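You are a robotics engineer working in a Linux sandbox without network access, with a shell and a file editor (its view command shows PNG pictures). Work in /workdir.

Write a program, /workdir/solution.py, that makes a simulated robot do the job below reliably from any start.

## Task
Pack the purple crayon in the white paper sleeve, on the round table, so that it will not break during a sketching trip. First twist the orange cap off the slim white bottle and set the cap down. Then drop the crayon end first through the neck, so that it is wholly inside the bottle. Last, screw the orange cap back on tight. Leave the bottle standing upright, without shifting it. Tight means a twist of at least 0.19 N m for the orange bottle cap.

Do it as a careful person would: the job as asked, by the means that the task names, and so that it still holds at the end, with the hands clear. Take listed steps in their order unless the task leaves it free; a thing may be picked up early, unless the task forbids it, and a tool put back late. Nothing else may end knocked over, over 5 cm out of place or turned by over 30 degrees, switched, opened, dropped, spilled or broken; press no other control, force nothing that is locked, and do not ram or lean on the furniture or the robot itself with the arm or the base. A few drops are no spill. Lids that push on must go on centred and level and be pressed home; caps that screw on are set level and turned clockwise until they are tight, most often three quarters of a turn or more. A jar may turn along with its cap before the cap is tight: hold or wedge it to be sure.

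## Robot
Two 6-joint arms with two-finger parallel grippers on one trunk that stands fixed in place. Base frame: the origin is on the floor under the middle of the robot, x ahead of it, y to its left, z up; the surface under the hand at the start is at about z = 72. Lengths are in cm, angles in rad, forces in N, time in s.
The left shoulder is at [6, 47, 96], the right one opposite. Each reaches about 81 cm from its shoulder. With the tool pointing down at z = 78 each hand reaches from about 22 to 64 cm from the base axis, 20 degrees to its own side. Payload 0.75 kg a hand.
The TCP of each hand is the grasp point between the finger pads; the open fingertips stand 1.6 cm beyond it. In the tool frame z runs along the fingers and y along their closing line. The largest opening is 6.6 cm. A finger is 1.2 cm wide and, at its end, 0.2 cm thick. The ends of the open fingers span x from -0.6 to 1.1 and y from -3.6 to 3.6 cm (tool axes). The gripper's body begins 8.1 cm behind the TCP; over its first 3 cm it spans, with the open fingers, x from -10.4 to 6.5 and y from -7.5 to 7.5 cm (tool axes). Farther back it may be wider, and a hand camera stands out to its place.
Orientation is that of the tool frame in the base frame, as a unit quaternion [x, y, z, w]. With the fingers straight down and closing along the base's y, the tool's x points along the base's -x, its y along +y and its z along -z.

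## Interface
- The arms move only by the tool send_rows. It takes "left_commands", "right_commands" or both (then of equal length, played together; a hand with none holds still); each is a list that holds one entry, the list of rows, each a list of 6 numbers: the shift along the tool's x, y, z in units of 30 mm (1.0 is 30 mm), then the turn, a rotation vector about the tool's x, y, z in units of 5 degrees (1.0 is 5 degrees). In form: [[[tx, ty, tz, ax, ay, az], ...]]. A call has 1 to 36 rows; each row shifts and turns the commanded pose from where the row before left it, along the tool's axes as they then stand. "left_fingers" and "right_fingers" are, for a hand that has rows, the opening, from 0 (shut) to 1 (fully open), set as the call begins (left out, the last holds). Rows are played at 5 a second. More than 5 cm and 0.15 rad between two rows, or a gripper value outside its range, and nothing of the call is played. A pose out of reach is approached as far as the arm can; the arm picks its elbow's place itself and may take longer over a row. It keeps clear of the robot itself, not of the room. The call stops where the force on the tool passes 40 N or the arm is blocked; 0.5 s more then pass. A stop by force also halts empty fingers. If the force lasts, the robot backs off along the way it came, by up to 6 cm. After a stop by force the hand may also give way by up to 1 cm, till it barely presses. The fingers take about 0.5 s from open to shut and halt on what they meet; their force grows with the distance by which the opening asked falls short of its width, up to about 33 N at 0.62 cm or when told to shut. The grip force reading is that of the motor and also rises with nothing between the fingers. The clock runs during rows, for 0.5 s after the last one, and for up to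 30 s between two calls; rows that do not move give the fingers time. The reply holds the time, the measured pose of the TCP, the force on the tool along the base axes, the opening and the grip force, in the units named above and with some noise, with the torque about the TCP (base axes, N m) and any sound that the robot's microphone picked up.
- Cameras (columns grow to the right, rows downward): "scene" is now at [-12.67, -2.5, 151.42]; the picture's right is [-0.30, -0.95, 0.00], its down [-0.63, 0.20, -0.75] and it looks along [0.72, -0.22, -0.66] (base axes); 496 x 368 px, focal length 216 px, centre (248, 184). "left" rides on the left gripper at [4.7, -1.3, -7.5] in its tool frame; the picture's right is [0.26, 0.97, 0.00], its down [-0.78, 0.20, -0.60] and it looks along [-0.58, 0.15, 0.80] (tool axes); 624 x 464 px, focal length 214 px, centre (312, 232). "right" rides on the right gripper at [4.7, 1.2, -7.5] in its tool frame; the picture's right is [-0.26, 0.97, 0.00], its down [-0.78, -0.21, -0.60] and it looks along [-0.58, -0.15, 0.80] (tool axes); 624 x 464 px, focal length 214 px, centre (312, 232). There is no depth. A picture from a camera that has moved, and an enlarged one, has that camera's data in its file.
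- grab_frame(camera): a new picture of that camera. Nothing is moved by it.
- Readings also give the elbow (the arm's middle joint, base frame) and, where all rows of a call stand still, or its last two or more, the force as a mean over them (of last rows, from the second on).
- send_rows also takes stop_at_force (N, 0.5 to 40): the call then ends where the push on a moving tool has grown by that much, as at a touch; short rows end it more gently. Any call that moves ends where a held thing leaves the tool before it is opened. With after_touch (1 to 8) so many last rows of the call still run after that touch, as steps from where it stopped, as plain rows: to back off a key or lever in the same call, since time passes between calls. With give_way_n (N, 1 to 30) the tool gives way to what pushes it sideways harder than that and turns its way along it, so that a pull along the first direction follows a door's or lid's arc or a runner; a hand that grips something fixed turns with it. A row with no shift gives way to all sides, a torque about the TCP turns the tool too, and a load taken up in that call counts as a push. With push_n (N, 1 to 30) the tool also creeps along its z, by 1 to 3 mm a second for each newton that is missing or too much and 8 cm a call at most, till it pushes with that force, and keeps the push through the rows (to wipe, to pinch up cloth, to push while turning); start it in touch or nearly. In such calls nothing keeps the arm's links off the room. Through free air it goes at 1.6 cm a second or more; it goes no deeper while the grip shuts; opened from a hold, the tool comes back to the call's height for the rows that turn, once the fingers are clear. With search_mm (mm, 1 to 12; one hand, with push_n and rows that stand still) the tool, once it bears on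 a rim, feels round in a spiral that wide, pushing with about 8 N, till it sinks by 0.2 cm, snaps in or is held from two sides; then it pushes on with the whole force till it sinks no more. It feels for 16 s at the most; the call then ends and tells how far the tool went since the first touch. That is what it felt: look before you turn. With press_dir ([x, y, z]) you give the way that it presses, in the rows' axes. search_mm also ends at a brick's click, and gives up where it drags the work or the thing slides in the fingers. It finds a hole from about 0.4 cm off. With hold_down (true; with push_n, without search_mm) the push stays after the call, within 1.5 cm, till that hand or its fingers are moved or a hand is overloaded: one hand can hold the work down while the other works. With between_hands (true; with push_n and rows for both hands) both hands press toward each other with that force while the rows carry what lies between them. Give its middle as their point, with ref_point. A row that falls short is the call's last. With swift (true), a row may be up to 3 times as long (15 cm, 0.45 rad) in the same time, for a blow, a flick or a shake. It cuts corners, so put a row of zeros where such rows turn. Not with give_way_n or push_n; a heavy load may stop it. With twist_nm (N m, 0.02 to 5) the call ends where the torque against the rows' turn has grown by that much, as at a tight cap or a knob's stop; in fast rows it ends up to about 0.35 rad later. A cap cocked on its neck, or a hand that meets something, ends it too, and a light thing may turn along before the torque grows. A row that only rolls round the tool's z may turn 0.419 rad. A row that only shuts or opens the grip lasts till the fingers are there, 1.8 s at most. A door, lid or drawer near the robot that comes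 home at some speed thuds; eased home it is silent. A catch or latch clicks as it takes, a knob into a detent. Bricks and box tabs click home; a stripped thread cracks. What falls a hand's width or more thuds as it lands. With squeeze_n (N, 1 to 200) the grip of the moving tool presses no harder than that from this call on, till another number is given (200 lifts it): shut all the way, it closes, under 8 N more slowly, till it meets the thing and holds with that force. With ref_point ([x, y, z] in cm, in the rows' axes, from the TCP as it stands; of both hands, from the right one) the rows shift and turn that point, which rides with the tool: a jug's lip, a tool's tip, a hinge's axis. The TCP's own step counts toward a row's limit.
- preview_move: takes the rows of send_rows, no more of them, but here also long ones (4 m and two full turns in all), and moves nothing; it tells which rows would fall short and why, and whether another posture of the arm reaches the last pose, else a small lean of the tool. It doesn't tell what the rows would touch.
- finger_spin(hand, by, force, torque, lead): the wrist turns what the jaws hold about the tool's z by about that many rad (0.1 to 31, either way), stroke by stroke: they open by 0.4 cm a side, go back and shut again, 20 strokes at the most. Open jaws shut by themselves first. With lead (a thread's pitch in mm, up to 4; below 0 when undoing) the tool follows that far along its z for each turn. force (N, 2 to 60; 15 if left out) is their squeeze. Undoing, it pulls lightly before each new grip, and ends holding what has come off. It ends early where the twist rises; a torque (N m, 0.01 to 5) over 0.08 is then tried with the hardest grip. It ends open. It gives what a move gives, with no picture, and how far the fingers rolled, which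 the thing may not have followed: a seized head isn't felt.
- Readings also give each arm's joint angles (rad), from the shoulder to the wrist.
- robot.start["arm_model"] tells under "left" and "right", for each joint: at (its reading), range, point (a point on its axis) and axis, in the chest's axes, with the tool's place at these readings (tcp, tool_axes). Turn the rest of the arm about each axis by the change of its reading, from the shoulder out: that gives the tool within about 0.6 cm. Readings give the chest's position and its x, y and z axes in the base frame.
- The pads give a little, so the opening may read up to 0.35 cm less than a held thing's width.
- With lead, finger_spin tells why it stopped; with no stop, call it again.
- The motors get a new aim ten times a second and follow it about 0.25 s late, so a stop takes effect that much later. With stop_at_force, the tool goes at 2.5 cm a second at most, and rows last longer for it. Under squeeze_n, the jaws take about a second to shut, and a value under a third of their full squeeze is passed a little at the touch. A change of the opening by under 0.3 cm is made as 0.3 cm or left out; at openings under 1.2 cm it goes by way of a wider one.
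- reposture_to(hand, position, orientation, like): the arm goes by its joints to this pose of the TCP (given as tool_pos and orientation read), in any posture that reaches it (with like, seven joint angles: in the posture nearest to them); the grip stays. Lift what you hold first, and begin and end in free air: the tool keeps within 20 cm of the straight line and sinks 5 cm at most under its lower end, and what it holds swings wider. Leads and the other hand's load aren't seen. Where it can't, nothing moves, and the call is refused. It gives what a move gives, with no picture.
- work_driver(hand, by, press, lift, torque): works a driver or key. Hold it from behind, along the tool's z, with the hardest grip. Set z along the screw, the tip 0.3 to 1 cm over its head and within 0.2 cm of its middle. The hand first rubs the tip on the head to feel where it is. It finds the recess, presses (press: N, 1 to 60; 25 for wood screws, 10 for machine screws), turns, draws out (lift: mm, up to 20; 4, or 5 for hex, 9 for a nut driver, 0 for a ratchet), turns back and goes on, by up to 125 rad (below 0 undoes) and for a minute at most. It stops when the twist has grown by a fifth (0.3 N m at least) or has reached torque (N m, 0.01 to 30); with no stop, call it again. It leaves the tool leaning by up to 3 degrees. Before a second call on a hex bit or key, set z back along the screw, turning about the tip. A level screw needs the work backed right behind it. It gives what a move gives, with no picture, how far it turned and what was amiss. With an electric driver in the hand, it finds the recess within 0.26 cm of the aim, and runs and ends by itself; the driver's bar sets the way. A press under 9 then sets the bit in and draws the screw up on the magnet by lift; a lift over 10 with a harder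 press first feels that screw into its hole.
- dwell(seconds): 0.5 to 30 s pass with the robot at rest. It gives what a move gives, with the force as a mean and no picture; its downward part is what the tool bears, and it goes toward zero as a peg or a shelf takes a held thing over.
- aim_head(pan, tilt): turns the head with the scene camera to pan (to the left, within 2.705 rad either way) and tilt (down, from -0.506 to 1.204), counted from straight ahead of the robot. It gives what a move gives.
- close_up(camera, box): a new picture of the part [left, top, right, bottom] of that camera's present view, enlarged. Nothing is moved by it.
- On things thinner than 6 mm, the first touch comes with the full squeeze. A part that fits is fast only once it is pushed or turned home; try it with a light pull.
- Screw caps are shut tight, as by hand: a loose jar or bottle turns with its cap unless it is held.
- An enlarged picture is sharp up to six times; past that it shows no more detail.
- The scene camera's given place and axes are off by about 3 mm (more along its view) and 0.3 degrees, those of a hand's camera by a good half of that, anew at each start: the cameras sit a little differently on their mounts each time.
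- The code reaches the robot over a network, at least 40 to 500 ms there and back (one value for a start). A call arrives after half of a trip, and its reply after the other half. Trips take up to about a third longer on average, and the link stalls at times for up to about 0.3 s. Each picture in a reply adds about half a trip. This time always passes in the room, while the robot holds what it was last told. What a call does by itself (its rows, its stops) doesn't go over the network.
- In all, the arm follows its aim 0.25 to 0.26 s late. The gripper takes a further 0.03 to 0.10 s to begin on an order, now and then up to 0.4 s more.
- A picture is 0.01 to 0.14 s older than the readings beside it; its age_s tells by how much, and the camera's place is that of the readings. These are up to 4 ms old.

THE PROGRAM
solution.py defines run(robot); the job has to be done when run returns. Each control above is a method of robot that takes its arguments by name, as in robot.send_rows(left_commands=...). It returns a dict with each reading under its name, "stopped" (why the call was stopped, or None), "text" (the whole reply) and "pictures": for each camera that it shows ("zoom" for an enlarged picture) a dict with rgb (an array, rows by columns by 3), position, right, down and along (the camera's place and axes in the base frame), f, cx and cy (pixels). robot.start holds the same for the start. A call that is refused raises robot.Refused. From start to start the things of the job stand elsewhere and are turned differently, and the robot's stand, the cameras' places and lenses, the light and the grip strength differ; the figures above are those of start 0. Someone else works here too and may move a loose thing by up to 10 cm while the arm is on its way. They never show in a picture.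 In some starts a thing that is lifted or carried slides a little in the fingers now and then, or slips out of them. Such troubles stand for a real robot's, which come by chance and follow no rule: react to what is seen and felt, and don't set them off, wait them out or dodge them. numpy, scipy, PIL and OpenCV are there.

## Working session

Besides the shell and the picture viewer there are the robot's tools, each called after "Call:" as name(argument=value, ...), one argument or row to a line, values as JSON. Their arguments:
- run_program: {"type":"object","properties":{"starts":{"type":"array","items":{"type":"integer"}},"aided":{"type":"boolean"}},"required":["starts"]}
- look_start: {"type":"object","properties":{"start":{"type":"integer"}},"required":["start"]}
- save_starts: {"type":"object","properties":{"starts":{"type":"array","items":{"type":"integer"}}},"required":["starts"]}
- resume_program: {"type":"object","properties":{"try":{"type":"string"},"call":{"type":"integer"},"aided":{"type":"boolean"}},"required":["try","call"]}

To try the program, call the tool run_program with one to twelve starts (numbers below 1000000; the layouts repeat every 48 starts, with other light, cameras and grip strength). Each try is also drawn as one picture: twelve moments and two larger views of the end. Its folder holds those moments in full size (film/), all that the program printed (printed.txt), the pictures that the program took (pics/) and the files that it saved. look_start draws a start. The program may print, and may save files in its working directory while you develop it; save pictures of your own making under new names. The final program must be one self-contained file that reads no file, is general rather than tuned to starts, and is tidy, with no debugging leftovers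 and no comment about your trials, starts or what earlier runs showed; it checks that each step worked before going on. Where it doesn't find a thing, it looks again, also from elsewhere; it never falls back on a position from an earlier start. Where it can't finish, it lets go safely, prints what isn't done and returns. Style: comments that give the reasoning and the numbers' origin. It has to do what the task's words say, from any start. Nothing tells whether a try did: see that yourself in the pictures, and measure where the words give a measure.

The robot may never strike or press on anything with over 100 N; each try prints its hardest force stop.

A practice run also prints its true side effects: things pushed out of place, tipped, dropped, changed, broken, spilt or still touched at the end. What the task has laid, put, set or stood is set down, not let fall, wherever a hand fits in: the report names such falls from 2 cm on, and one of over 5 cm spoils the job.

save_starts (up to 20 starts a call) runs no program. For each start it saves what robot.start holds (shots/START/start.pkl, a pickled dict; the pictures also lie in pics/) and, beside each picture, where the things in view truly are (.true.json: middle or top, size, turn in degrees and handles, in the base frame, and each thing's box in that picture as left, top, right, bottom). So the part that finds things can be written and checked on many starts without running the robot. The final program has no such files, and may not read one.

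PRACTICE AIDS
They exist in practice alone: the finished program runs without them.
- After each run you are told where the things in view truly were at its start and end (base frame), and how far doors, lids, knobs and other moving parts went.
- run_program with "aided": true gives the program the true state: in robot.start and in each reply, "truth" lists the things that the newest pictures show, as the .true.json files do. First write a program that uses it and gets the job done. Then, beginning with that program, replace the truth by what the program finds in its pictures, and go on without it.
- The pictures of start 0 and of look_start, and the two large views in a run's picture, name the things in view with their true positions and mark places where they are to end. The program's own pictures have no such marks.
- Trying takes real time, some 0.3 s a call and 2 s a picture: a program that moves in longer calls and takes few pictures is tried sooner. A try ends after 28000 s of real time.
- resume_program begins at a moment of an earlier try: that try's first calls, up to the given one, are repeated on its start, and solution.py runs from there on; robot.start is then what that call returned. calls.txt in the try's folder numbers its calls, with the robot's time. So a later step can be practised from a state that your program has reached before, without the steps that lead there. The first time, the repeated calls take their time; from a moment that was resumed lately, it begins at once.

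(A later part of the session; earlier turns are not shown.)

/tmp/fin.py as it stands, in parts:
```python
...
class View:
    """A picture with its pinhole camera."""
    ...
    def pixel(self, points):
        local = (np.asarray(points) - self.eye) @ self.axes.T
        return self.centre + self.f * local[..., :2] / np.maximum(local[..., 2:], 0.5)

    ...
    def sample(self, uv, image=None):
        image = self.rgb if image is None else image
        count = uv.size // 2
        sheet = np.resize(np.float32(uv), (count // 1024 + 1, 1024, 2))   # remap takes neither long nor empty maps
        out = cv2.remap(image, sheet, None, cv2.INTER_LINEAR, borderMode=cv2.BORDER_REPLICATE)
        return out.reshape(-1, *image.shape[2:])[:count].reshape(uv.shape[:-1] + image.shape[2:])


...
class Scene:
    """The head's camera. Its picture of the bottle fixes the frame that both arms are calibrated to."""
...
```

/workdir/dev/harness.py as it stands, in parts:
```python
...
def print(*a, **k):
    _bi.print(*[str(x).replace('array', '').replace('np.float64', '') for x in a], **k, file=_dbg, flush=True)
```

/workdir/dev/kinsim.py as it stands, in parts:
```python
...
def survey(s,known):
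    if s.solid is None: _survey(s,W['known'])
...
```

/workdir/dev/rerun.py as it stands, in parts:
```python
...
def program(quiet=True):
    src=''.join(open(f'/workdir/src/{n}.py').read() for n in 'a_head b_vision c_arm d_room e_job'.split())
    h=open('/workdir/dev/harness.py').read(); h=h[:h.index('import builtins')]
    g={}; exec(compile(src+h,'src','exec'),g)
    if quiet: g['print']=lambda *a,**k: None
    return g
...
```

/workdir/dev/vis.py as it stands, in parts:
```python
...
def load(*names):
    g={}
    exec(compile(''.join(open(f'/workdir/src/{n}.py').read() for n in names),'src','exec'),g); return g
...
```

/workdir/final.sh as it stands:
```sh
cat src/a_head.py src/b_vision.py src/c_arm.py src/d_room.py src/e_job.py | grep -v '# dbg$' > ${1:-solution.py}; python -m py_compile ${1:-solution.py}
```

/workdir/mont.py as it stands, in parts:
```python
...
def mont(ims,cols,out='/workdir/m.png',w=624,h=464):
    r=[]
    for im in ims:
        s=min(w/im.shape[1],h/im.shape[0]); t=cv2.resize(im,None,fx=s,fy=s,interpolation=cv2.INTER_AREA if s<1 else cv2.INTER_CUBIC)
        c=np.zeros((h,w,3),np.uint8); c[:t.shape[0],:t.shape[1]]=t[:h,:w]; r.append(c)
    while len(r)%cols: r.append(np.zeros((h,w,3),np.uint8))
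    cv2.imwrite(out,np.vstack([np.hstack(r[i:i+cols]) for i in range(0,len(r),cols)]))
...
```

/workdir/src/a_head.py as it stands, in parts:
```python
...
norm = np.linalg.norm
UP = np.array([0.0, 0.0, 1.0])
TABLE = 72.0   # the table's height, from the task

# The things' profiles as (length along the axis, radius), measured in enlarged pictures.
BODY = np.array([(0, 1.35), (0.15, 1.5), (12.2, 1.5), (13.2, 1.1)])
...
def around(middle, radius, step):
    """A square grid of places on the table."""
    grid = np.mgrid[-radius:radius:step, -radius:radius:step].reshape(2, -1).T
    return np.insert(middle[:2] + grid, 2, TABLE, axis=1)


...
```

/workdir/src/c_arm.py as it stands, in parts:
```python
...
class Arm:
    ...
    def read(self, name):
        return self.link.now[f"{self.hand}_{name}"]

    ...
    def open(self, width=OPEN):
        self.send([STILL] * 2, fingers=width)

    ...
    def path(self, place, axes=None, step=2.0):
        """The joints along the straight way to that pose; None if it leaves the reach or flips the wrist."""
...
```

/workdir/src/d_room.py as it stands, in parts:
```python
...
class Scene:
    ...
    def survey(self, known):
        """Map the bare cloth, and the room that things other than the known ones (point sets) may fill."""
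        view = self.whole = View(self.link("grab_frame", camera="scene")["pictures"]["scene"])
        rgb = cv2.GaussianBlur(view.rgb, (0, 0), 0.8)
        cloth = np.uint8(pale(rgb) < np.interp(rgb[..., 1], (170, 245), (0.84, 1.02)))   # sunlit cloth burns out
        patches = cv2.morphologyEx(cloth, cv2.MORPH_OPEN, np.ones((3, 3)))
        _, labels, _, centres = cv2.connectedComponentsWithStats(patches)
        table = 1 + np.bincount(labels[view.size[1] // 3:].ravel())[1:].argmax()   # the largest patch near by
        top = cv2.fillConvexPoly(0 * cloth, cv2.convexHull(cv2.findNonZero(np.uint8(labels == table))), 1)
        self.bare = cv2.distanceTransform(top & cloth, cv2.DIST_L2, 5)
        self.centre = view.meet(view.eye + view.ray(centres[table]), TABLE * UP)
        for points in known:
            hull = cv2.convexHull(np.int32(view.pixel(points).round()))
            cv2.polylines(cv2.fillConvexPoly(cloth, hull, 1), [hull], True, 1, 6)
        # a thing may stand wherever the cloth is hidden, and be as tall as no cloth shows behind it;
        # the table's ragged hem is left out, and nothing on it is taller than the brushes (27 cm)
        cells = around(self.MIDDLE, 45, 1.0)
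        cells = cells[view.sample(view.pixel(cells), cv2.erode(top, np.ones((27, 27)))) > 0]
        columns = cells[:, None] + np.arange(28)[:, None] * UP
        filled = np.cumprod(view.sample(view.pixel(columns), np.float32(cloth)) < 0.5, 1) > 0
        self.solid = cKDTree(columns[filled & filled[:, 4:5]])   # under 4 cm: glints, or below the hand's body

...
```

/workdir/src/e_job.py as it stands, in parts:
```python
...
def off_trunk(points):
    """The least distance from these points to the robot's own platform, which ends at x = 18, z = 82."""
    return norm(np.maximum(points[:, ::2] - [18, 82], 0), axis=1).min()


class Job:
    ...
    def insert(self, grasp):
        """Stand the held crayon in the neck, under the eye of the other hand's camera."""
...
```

View /workdir/m.png

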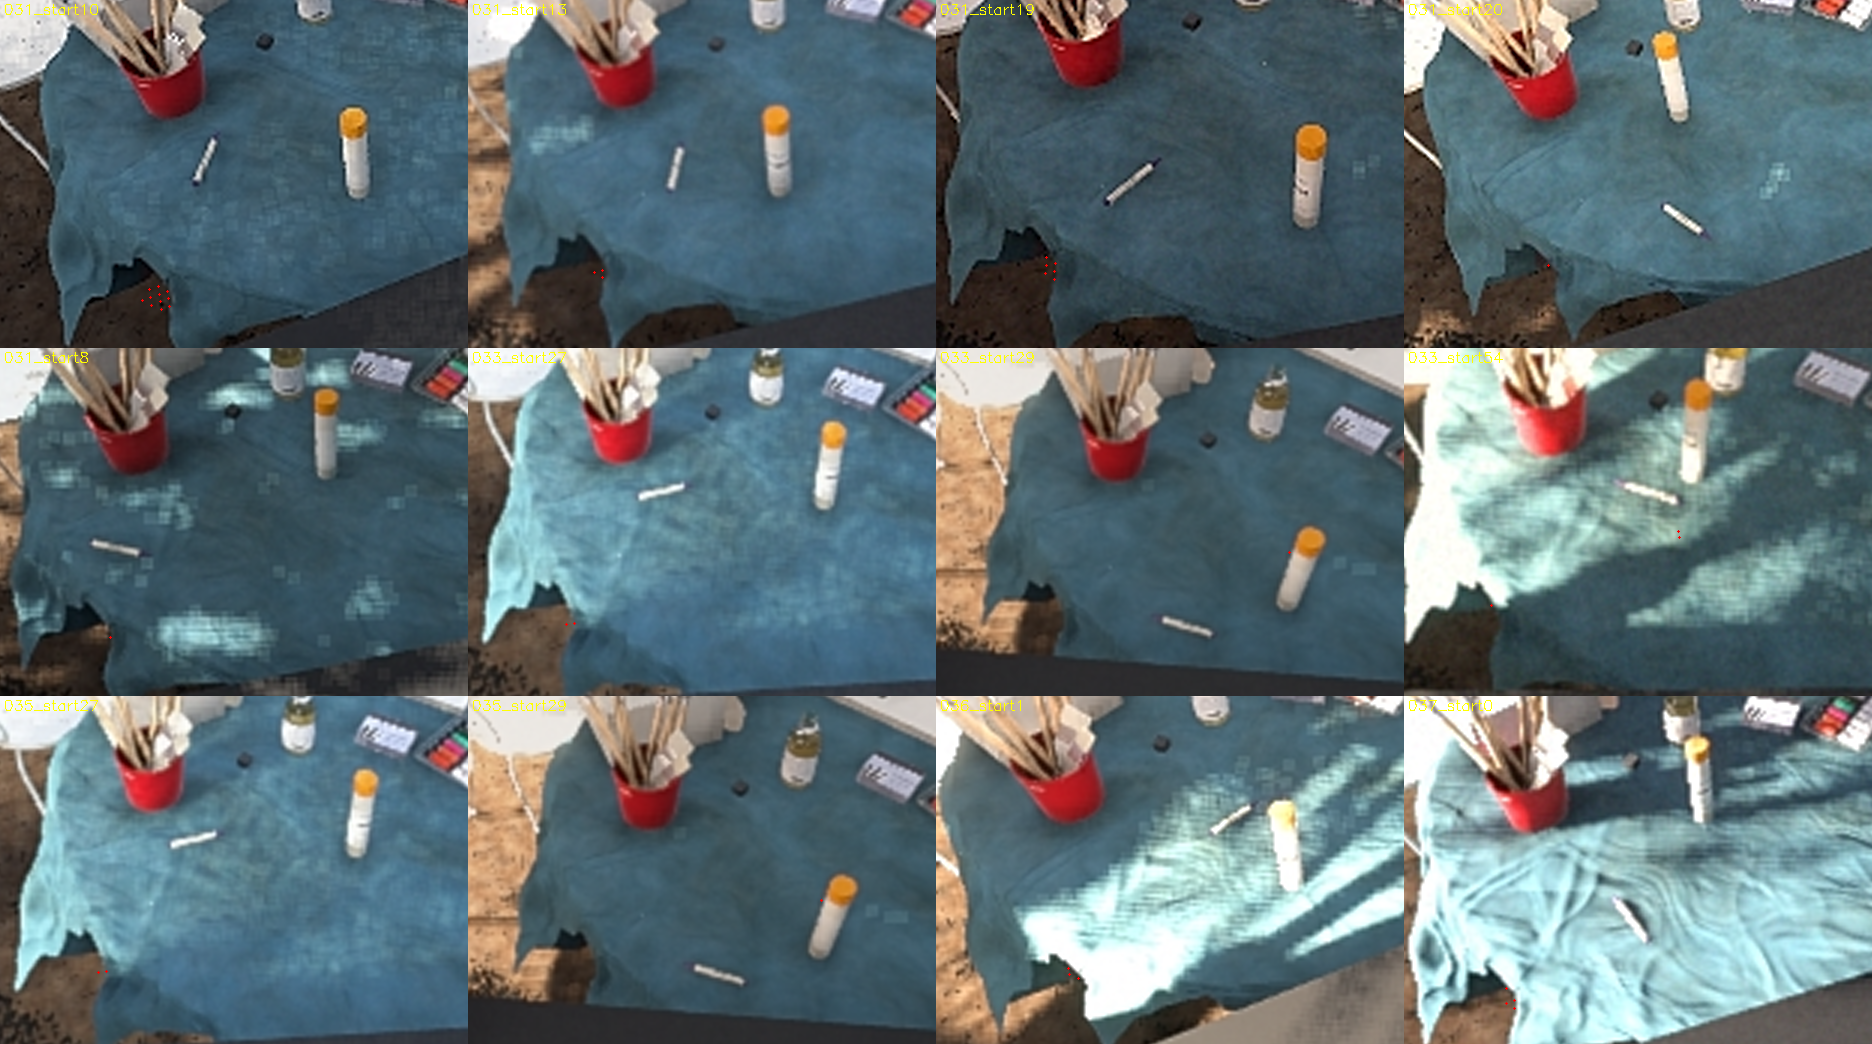

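```bash
cd /workdir && cat dev/rerun.py && cat > dev/an58.py <<'EOF'
import sys; sys.path.insert(0,'/workdir/dev')
from rerun import *
import glob
g=program(); Scene=g['Scene']; ims=[]
for d in sys.argv[1:]:
    log=pickle.load(open('/workdir/runs/'+d+'/log.pkl','rb'))
    i=next((i for i,e in enumerate(log) if e[0]=='grab_frame'),None)
    T={t['name']:t for t in log[0][3]['truth']}
    class R:
        Refused=RuntimeError; start=log[0][3]
        def grab_frame(s,**k): return log[i][3]
    foot=np.array(T['empty varnish bottle']['centre'][:2]+[72.]); y=np.radians(T['crayon']['yaw']); a=np.array([np.cos(y),np.sin(y),0])
    sc=Scene(g['Link'](R())); sc.survey([g['bottle_points'](foot),g['rings'](np.array(T['crayon']['centre'])-4.6*a,a,np.vstack([g['BUTT'],g['POINT']]),8)])
    P=sc.solid.data
    im=cv2.resize(np.ascontiguousarray(log[i][3]['pictures']['scene']['rgb'][:,:,::-1]),None,fx=2,fy=2,interpolation=cv2.INTER_CUBIC)
    im2=im.copy(); b=cv2.resize(np.uint8(sc.bare>0),None,fx=2,fy=2,interpolation=0); im2[b>0]=(im2[b>0]*0.5+[0,120,0]).astype(np.uint8)
    for u in sc.whole.pixel(P[P[:,2]<72.5]): cv2.circle(im2,tuple(((u+.5)*2).astype(int)),1,(0,0,255),-1)
    ims+=[im,im2]
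mont(ims,2,w=992,h=736)
EOF
python dev/an58.py 045_start102 031_start10
```

```text
"""Run the present source against a logged try (replies come back in order)."""
import sys; sys.path.insert(0,'/workdir/dev')
from vis import *
class End(BaseException): pass
class Fake:
    class Refused(Exception): pass
    def __init__(s,run):
        s.all=pickle.load(open(f'/workdir/runs/{run}/log.pkl','rb')); s.start=s.all[0][3]; s.log=s.all[:1]; s.notes=[]
    def __getattr__(s,name):
        def g(**k):
            if len(s.log)>=len(s.all): raise End('log ends')
            e=s.all[len(s.log)]
            if e[0]!=name:
                if name=='reposture_to': raise s.Refused('x')
                raise End(f'diverges at {len(s.log)}: {name} vs {e[0]}')
            if name=='reposture_to' and np.abs(np.subtract(k['like'],e[2]['like'])).max()>0.08: raise s.Refused('y')
            s.log.append(e); return e[3]
        return g
def program(quiet=True):
    src=''.join(open(f'/workdir/src/{n}.py').read() for n in 'a_head b_vision c_arm d_room e_job'.split())
    h=open('/workdir/dev/harness.py').read(); h=h[:h.index('import builtins')]
    g={}; exec(compile(src+h,'src','exec'),g)
    if quiet: g['print']=lambda *a,**k: None
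    return g
def rerun(run,g):
    rb=Fake(run)
    try: g['run'](rb)
    except End as e: return str(e), rb
    return 'finished', rb
```

View /workdir/m.png

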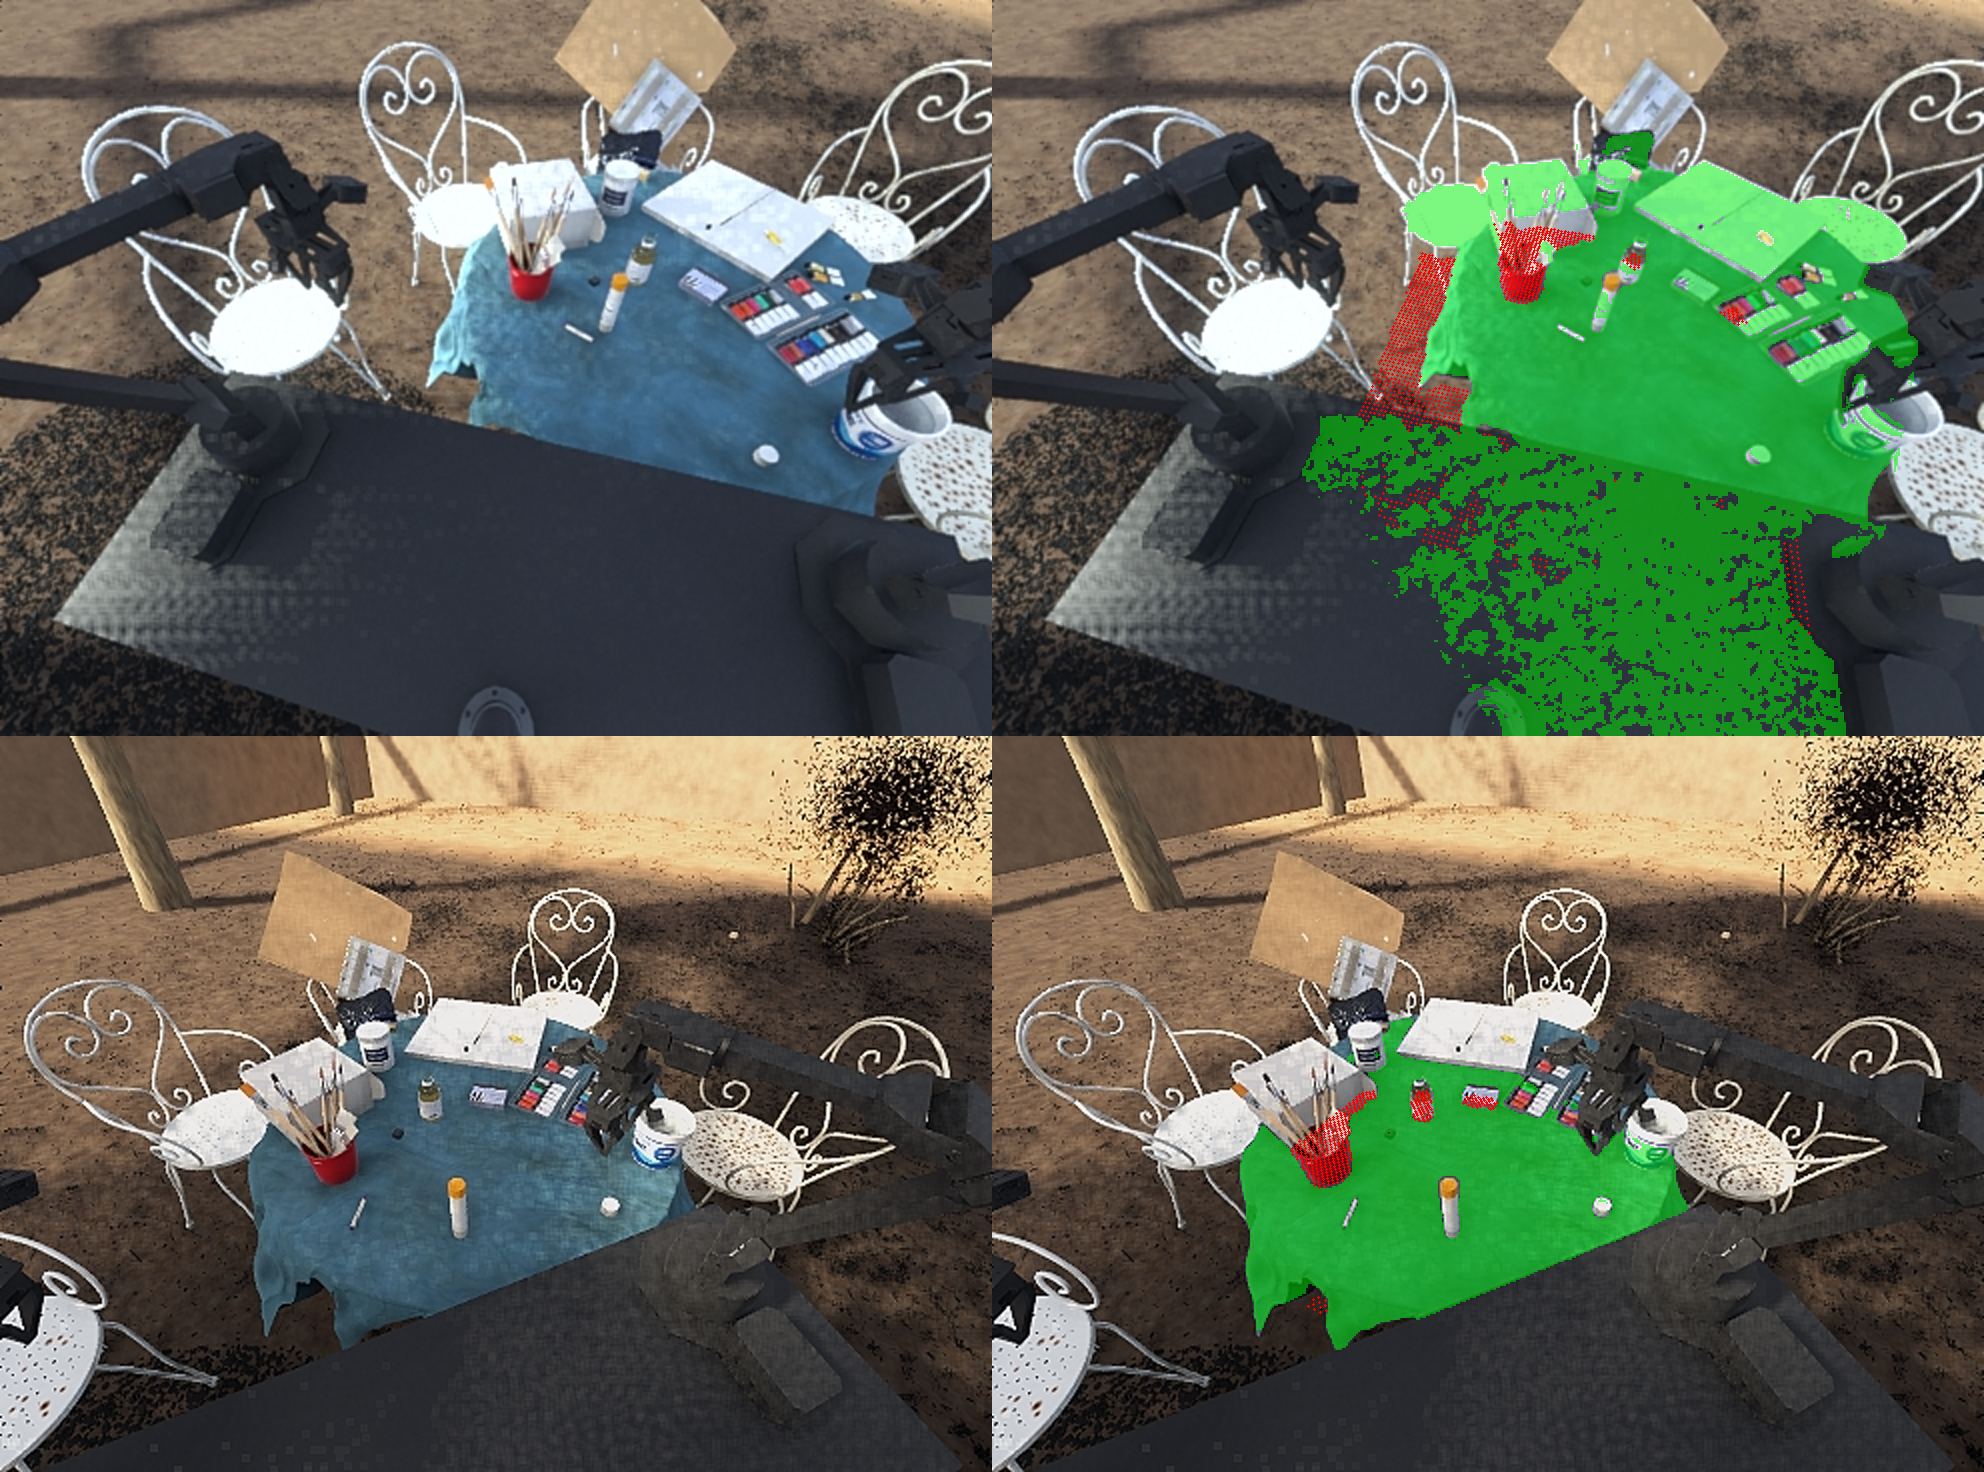

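```bash
cd /workdir && cp -r src old/src_0650 && python - <<'EOF'
import re
p='src/d_room.py'; s=open(p).read()
old=s[s.index("        patches = cv2.morphologyEx"):s.index("        self.bare = cv2.distanceTransform")]
new='''        # the robot's own grey platform may look as blue
        platform = view.pixel([(x, y, PLATFORM[1]) for x, y in product((-15, PLATFORM[0] + 1), (-65, 65))])
        cv2.fillConvexPoly(cloth, cv2.convexHull(np.int32(platform)), 0)
        patches = cv2.morphologyEx(cloth, cv2.MORPH_OPEN, np.ones((3, 3)))
        _, labels, _, centres = cv2.connectedComponentsWithStats(patches)
        table = 1 + np.bincount(labels[view.size[1] // 3:].ravel())[1:].argmax()   # the largest patch near by
        top = cv2.fillConvexPoly(0 * cloth, cv2.convexHull(cv2.findNonZero(np.uint8(labels == table))), 1)
        top &= np.maximum.accumulate(labels[::-1] == table)[::-1]   # with no cloth in front of it, it is the floor
'''
s=s.replace(old,new)
old=s[s.index("        # a thing may stand wherever"):s.index("        cells = around(")]
new='''        _, labels, sizes, _ = cv2.connectedComponentsWithStats(1 - cloth)
        cloth |= sizes[labels, cv2.CC_STAT_AREA] < 25   # glints
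        # a thing may stand wherever the cloth is hidden, and be as tall as no cloth shows behind it;
        # the table's ragged hem is left out, and nothing on it is taller than the brushes (27 cm)
'''
s=s.replace(old,new)
s=s.replace("# under 4 cm: glints, or below the hand's body","# what is under 4 cm passes below the hand's body")
open(p,'w').write(s)
p='src/a_head.py'; s=open(p).read()
s=s.replace('''TABLE = 72.0   # the table's height, from the task
''','''TABLE = 72.0   # the table's height, from the task
PLATFORM = (18, 82)   # x and z of the front edge of the robot's own platform, measured in pictures
''')
open(p,'w').write(s)
p='src/e_job.py'; s=open(p).read()
s=s.replace('''    """The least distance from these points to the robot's own platform, which ends at x = 18, z = 82."""
    return norm(np.maximum(points[:, ::2] - [18, 82], 0), axis=1).min()''','''    """The least distance from these points to the robot's own platform."""
    return norm(np.maximum(points[:, ::2] - PLATFORM, 0), axis=1).min()''')
open(p,'w').write(s)
EOF
python dev/an57.py; python dev/an58.py 045_start102 031_start10
```

```text
033_start54 12 [44. -5. 72.] [45. -5. 78.]
042_start48 10 [ 39. -14.  72.] [44. -1. 76.]
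```

View /workdir/m.png

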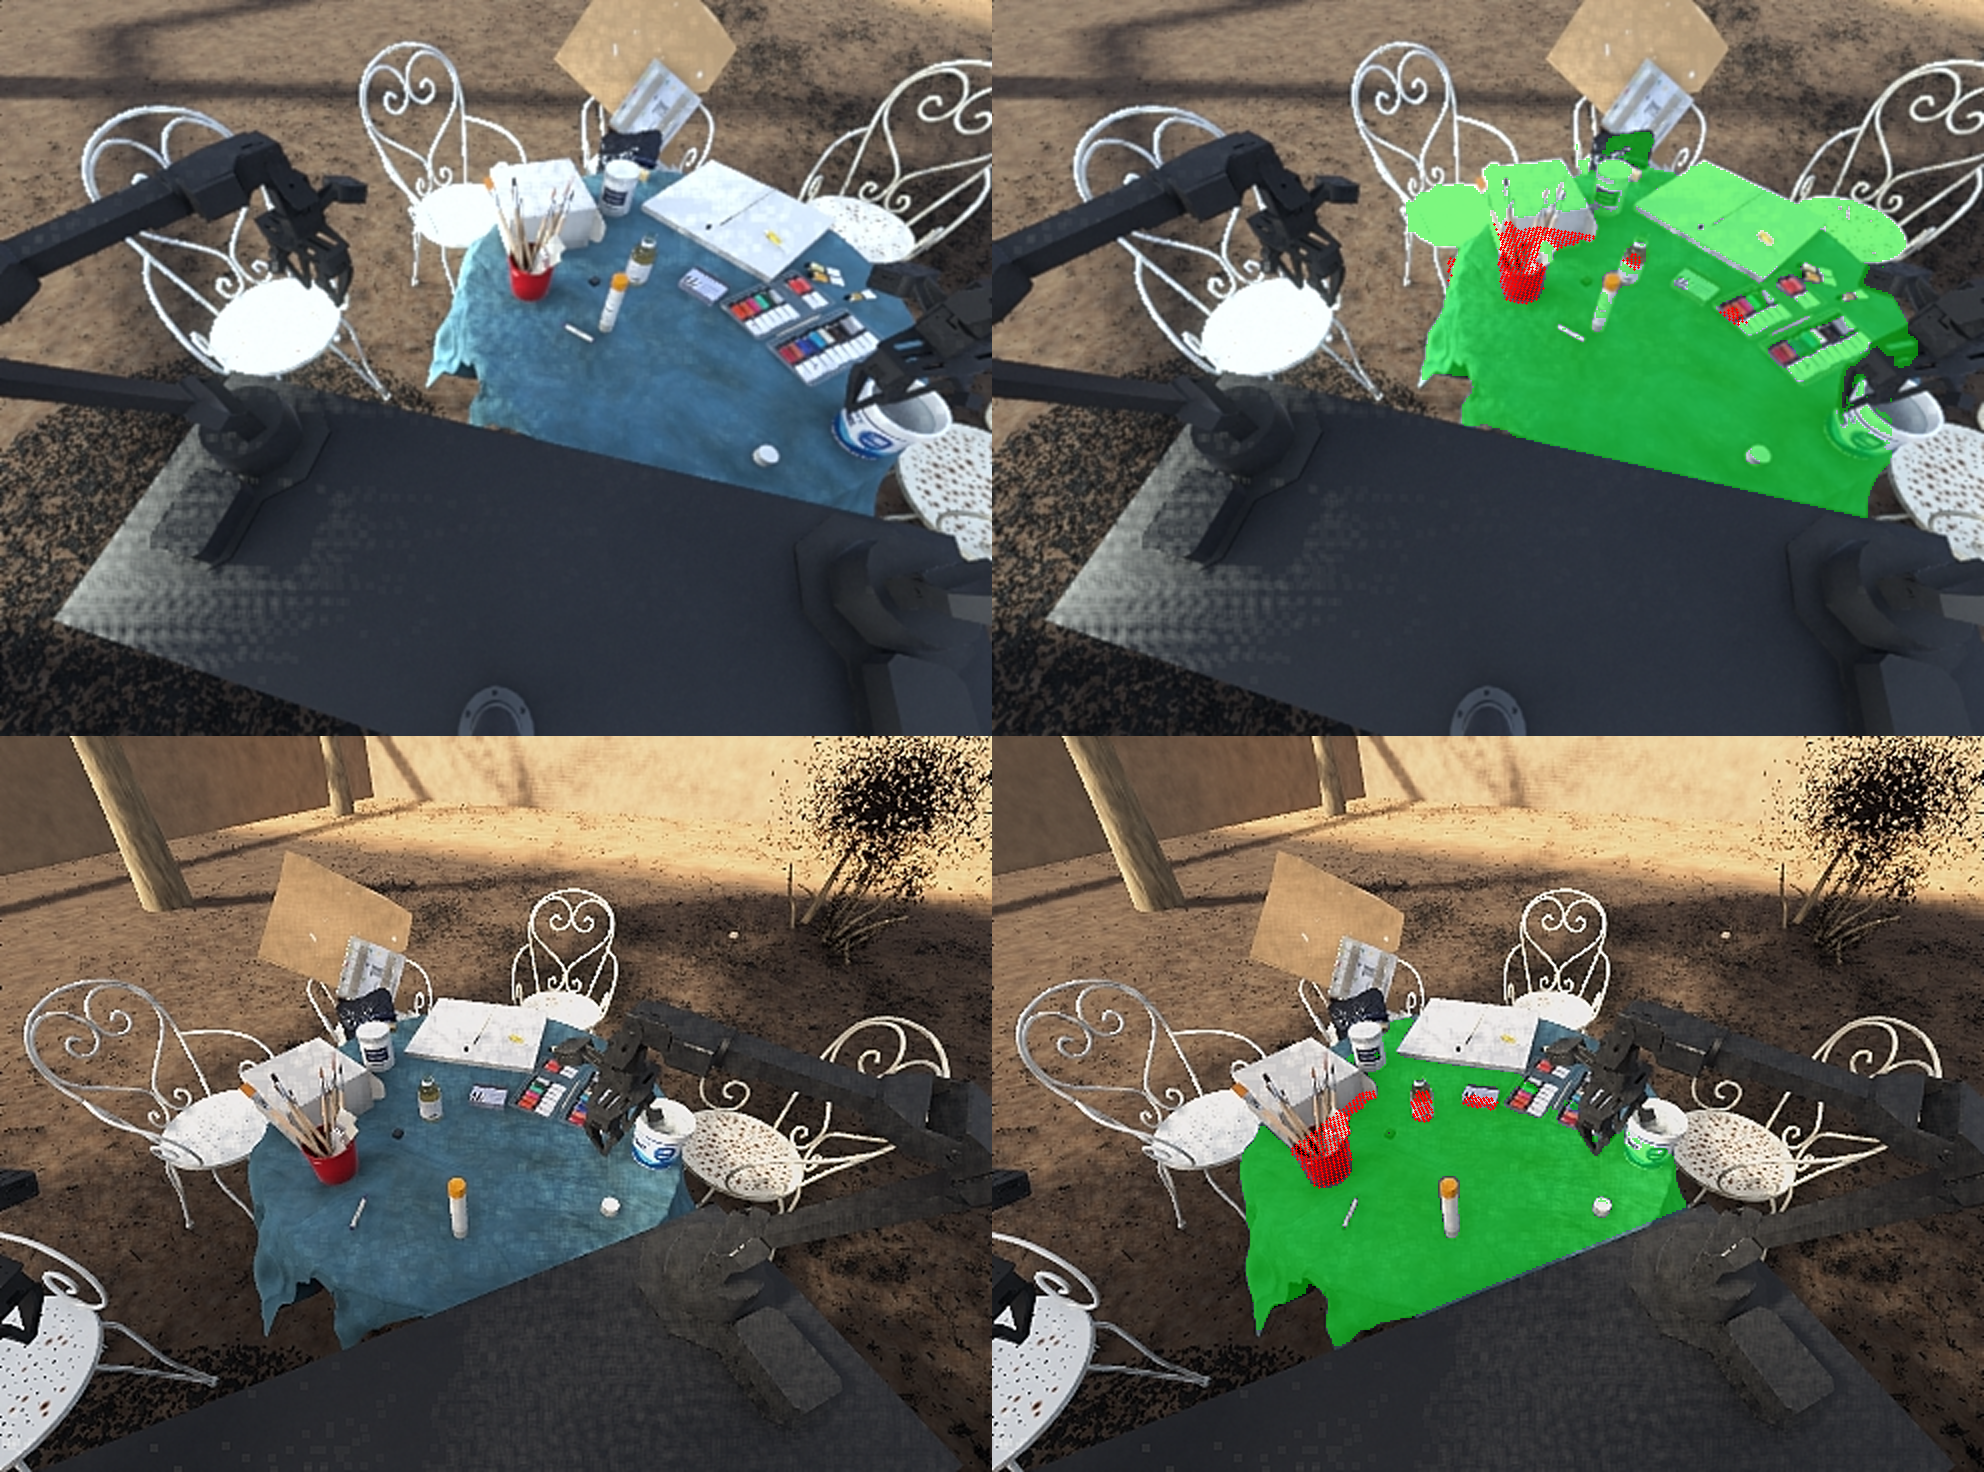

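```bash
cd /workdir && python dev/an58.py 033_start54 042_start48
```

```text
(no output)
```

View /workdir/m.png

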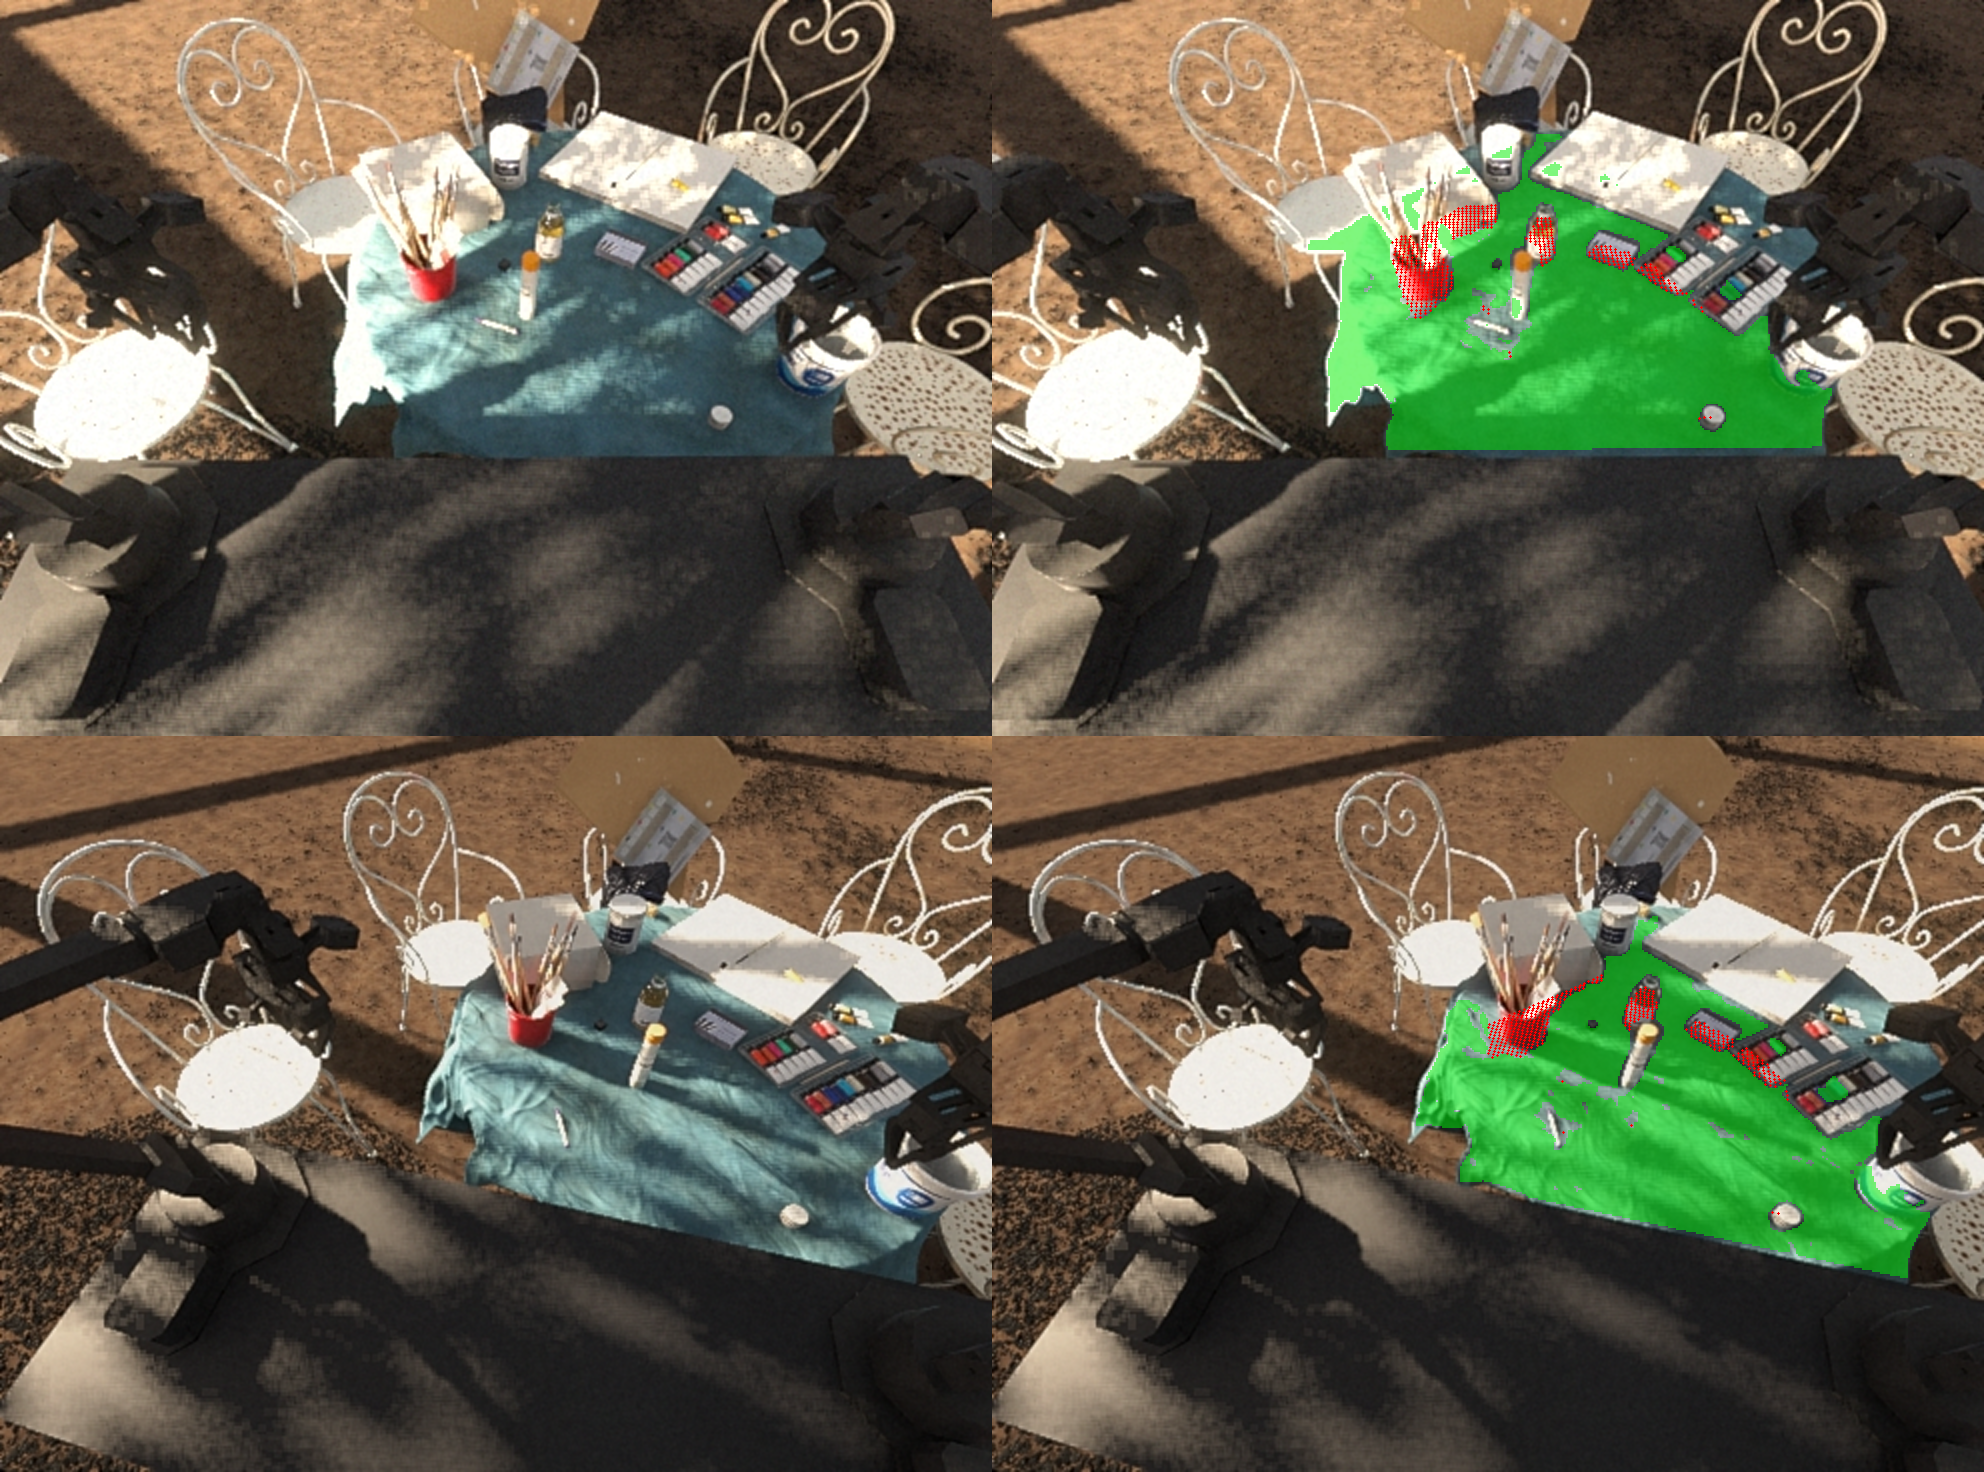

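```bash
cd /workdir && ls shots | wc -l; ls shots | tr '\n' ' '; cat > dev/an59.py <<'EOF'
import sys; sys.path.insert(0,'/workdir/dev')
from rerun import *
import glob
g=program(); View=g['View']
items={}
for d in sorted(glob.glob('/workdir/runs/0[2-9]*')):
    n=int(d.split('start')[1])
    if n in items: continue
    try: log=pickle.load(open(d+'/log.pkl','rb'))
    except Exception: continue
    i=next((i for i,e in enumerate(log) if e[0]=='grab_frame'),None)
    if i is None or 'truth' not in log[0][3]: continue
    items[n]=(log[0][3],log[i][3],{t['name']:t for t in log[0][3]['truth']})
pickle.dump(items,open('/workdir/dev/allsurveys.pkl','wb'))
for n,(start,fr,T) in sorted(items.items()):
    v=View(fr['pictures']['scene']); rgb=cv2.GaussianBlur(v.rgb,(0,0),0.8)
    cells=g['around'](np.array([43,-10,72.]),11,0.4)
    foot=np.array(T['empty varnish bottle']['centre'][:2]+[72.]); cr=np.array(T['crayon']['centre'])
    uv=v.pixel(cells); ok=np.min(g['cdist'](uv,v.pixel(np.linspace(foot,foot+16*g['UP'],20))),1)>9
    ok&=g['norm'](cells-cr,axis=1)>7
    c=v.sample(uv[ok],rgb); p=v.sample(v.pixel(g['around'](np.array([5,0,0.]),10,1)+[0,0,10]),rgb)
    pm=np.median(p,0); rg=(c[:,0]+8)/(c[:,1]+8); pl=g['pale'](c); m=c[:,1]<200
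    print(n,'plat',pm.round(),'cloth pale %.2f %.2f rg %.2f %.2f'%(*np.percentile(pl[m],[50,99.5]),*np.percentile(rg[m],[50,99.5])),'bright %.2f'%(1-m.mean()), 'over',np.mean(pl>np.interp(c[:,1],(170,245),(0.84,1.02))).round(3), 'rg-max', np.max(rg-np.interp(c[:,1],(170,245),(0.88,1.02))).round(2))
EOF
python dev/an59.py
```

```text
34
0 1 10 11 12 13 14 15 16 17 18 19 2 20 21 22 23 24 25 26 27 28 29 3 30 31 32 33 4 5 6 7 8 9 0 plat [95. 89. 85.] cloth pale 0.77 0.83 rg 0.78 0.82 bright 0.33 over 0.0 rg-max -0.05
1 plat [156. 143. 127.] cloth pale 0.80 0.85 rg 0.79 0.84 bright 0.78 over 0.0 rg-max -0.05
2 plat [38. 41. 49.] cloth pale 0.63 0.73 rg 0.69 0.75 bright 0.00 over 0.0 rg-max -0.11
3 plat [46. 47. 51.] cloth pale 0.67 0.73 rg 0.71 0.76 bright 0.00 over 0.0 rg-max -0.11
4 plat [41. 42. 44.] cloth pale 0.68 0.75 rg 0.71 0.76 bright 0.00 over 0.0 rg-max -0.11
5 plat [43. 43. 42.] cloth pale 0.76 0.82 rg 0.76 0.81 bright 0.07 over 0.0 rg-max -0.08
6 plat [49. 48. 52.] cloth pale 0.68 0.72 rg 0.72 0.76 bright 0.00 over 0.0 rg-max -0.12
7 plat [30. 31. 34.] cloth pale 0.67 0.73 rg 0.71 0.76 bright 0.00 over 0.0 rg-max -0.11
8 plat [50. 49. 49.] cloth pale 0.68 0.73 rg 0.71 0.76 bright 0.00 over 0.0 rg-max -0.12
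9 plat [42. 42. 44.] cloth pale 0.75 0.84 rg 0.75 0.83 bright 0.42 over 0.0 rg-max -0.02
10 plat [41. 42. 47.] cloth pale 0.67 0.73 rg 0.71 0.75 bright 0.00 over 0.0 rg-max -0.11
11 plat [30. 30. 32.] cloth pale 0.69 0.83 rg 0.72 0.81 bright 0.00 over 0.0 rg-max -0.07
12 plat [44. 45. 51.] cloth pale 0.64 0.68 rg 0.69 0.73 bright 0.00 over 0.0 rg-max -0.15
13 plat [49. 50. 55.] cloth pale 0.66 0.72 rg 0.71 0.75 bright 0.00 over 0.0 rg-max -0.12
14 plat [30. 30. 33.] cloth pale 0.67 0.73 rg 0.72 0.76 bright 0.00 over 0.0 rg-max -0.11
15 plat [49. 51. 56.] cloth pale 0.65 0.78 rg 0.70 0.82 bright 0.00 over 0.003 rg-max 0.09
16 plat [51. 52. 58.] cloth pale 0.67 0.72 rg 0.72 0.76 bright 0.00 over 0.0 rg-max -0.11
17 plat [48. 50. 52.] cloth pale 0.68 0.73 rg 0.71 0.75 bright 0.00 over 0.0 rg-max -0.13
18 plat [51. 51. 53.] cloth pale 0.69 0.75 rg 0.72 0.77 bright 0.00 over 0.0 rg-max -0.09
19 plat [42. 39. 41.] cloth pale 0.73 0.81 rg 0.77 0.83 bright 0.00 over 0.0 rg-max -0.04
20 plat [59. 58. 58.] cloth pale 0.72 0.77 rg 0.74 0.78 bright 0.00 over 0.0 rg-max -0.09
21 plat [40. 42. 48.] cloth pale 0.64 0.70 rg 0.69 0.74 bright 0.00 over 0.0 rg-max -0.14
22 plat [71. 65. 62.] cloth pale 0.78 0.83 rg 0.79 0.82 bright 0.00 over 0.0 rg-max -0.05
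23 plat [28. 29. 33.] cloth pale 0.71 0.78 rg 0.73 0.79 bright 0.00 over 0.0 rg-max -0.08
24 plat [29. 28. 29.] cloth pale 0.73 0.78 rg 0.75 0.79 bright 0.00 over 0.0 rg-max -0.08
25 plat [38. 40. 43.] cloth pale 0.66 0.73 rg 0.70 0.74 bright 0.00 over 0.0 rg-max -0.13
26 plat [37. 34. 35.] cloth pale 0.76 0.84 rg 0.78 0.83 bright 0.00 over 0.003 rg-max -0.04
27 plat [55. 58. 64.] cloth pale 0.65 0.73 rg 0.69 0.75 bright 0.00 over 0.0 rg-max -0.13
28 plat [42. 42. 43.] cloth pale 0.71 0.77 rg 0.73 0.77 bright 0.00 over 0.0 rg-max -0.1
29 plat [45. 45. 46.] cloth pale 0.71 0.75 rg 0.74 0.77 bright 0.00 over 0.0 rg-max -0.1
30 plat [35. 34. 35.] cloth pale 0.70 0.77 rg 0.73 0.78 bright 0.00 over 0.0 rg-max -0.09
31 plat [37. 38. 42.] cloth pale 0.66 0.72 rg 0.70 0.74 bright 0.00 over 0.0 rg-max -0.13
32 plat [92. 88. 81.] cloth pale 0.72 0.80 rg 0.74 0.80 bright 0.22 over 0.0 rg-max -0.08
33 plat [37. 39. 45.] cloth pale 0.64 0.69 rg 0.69 0.73 bright 0.00 over 0.0 rg-max -0.14
48 plat [35. 34. 33.] cloth pale 0.80 0.86 rg 0.79 0.84 bright 0.00 over 0.078 rg-max -0.03
49 plat [54. 53. 54.] cloth pale 0.71 0.77 rg 0.73 0.78 bright 0.00 over 0.0 rg-max -0.09
50 plat [48. 50. 56.] cloth pale 0.65 0.70 rg 0.70 0.73 bright 0.00 over 0.0 rg-max -0.14
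51 plat [44. 45. 48.] cloth pale 0.67 0.75 rg 0.71 0.77 bright 0.00 over 0.0 rg-max -0.1
52 plat [45. 45. 50.] cloth pale 0.68 0.72 rg 0.72 0.76 bright 0.00 over 0.0 rg-max -0.11
53 plat [37. 39. 46.] cloth pale 0.71 0.78 rg 0.73 0.78 bright 0.00 over 0.0 rg-max -0.09
54 plat [61. 57. 53.] cloth pale 0.75 0.87 rg 0.76 0.84 bright 0.00 over 0.013 rg-max -0.04
55 plat [69. 66. 61.] cloth pale 0.72 0.81 rg 0.74 0.79 bright 0.28 over 0.0 rg-max -0.09
57 plat [41. 45. 50.] cloth pale 0.63 0.68 rg 0.67 0.71 bright 0.00 over 0.0 rg-max -0.16
59 plat [44. 45. 48.] cloth pale 0.67 0.71 rg 0.70 0.74 bright 0.00 over 0.0 rg-max -0.13
61 plat [46. 49. 55.] cloth pale 0.62 0.68 rg 0.67 0.72 bright 0.00 over 0.0 rg-max -0.16
75 plat [45. 45. 50.] cloth pale 0.68 0.74 rg 0.73 0.77 bright 0.00 over 0.0 rg-max -0.11
96 plat [91. 84. 81.] cloth pale 0.76 0.84 rg 0.77 0.83 bright 0.07 over 0.002 rg-max -0.04
97 plat [38. 40. 45.] cloth pale 0.64 0.69 rg 0.69 0.73 bright 0.00 over 0.0 rg-max -0.15
98 plat [43. 43. 47.] cloth pale 0.76 0.82 rg 0.77 0.82 bright 0.57 over 0.0 rg-max -0.07
99 plat [45. 45. 49.] cloth pale 0.68 0.74 rg 0.72 0.77 bright 0.00 over 0.0 rg-max -0.1
100 plat [49. 50. 55.] cloth pale 0.67 0.72 rg 0.72 0.76 bright 0.00 over 0.0 rg-max -0.12
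101 plat [39. 41. 45.] cloth pale 0.65 0.70 rg 0.69 0.74 bright 0.00 over 0.0 rg-max -0.14
102 plat [44. 50. 61.] cloth pale 0.58 0.63 rg 0.64 0.68 bright 0.00 over 0.0 rg-max -0.19
103 plat [52. 51. 52.] cloth pale 0.71 0.76 rg 0.73 0.77 bright 0.00 over 0.0 rg-max -0.1
104 plat [44. 46. 53.] cloth pale 0.64 0.70 rg 0.70 0.74 bright 0.00 over 0.0 rg-max -0.13
105 plat [49. 49. 54.] cloth pale 0.69 0.74 rg 0.73 0.77 bright 0.00 over 0.0 rg-max -0.1
123 plat [47. 49. 54.] cloth pale 0.67 0.74 rg 0.70 0.75 bright 0.00 over 0.0 rg-max -0.12
```

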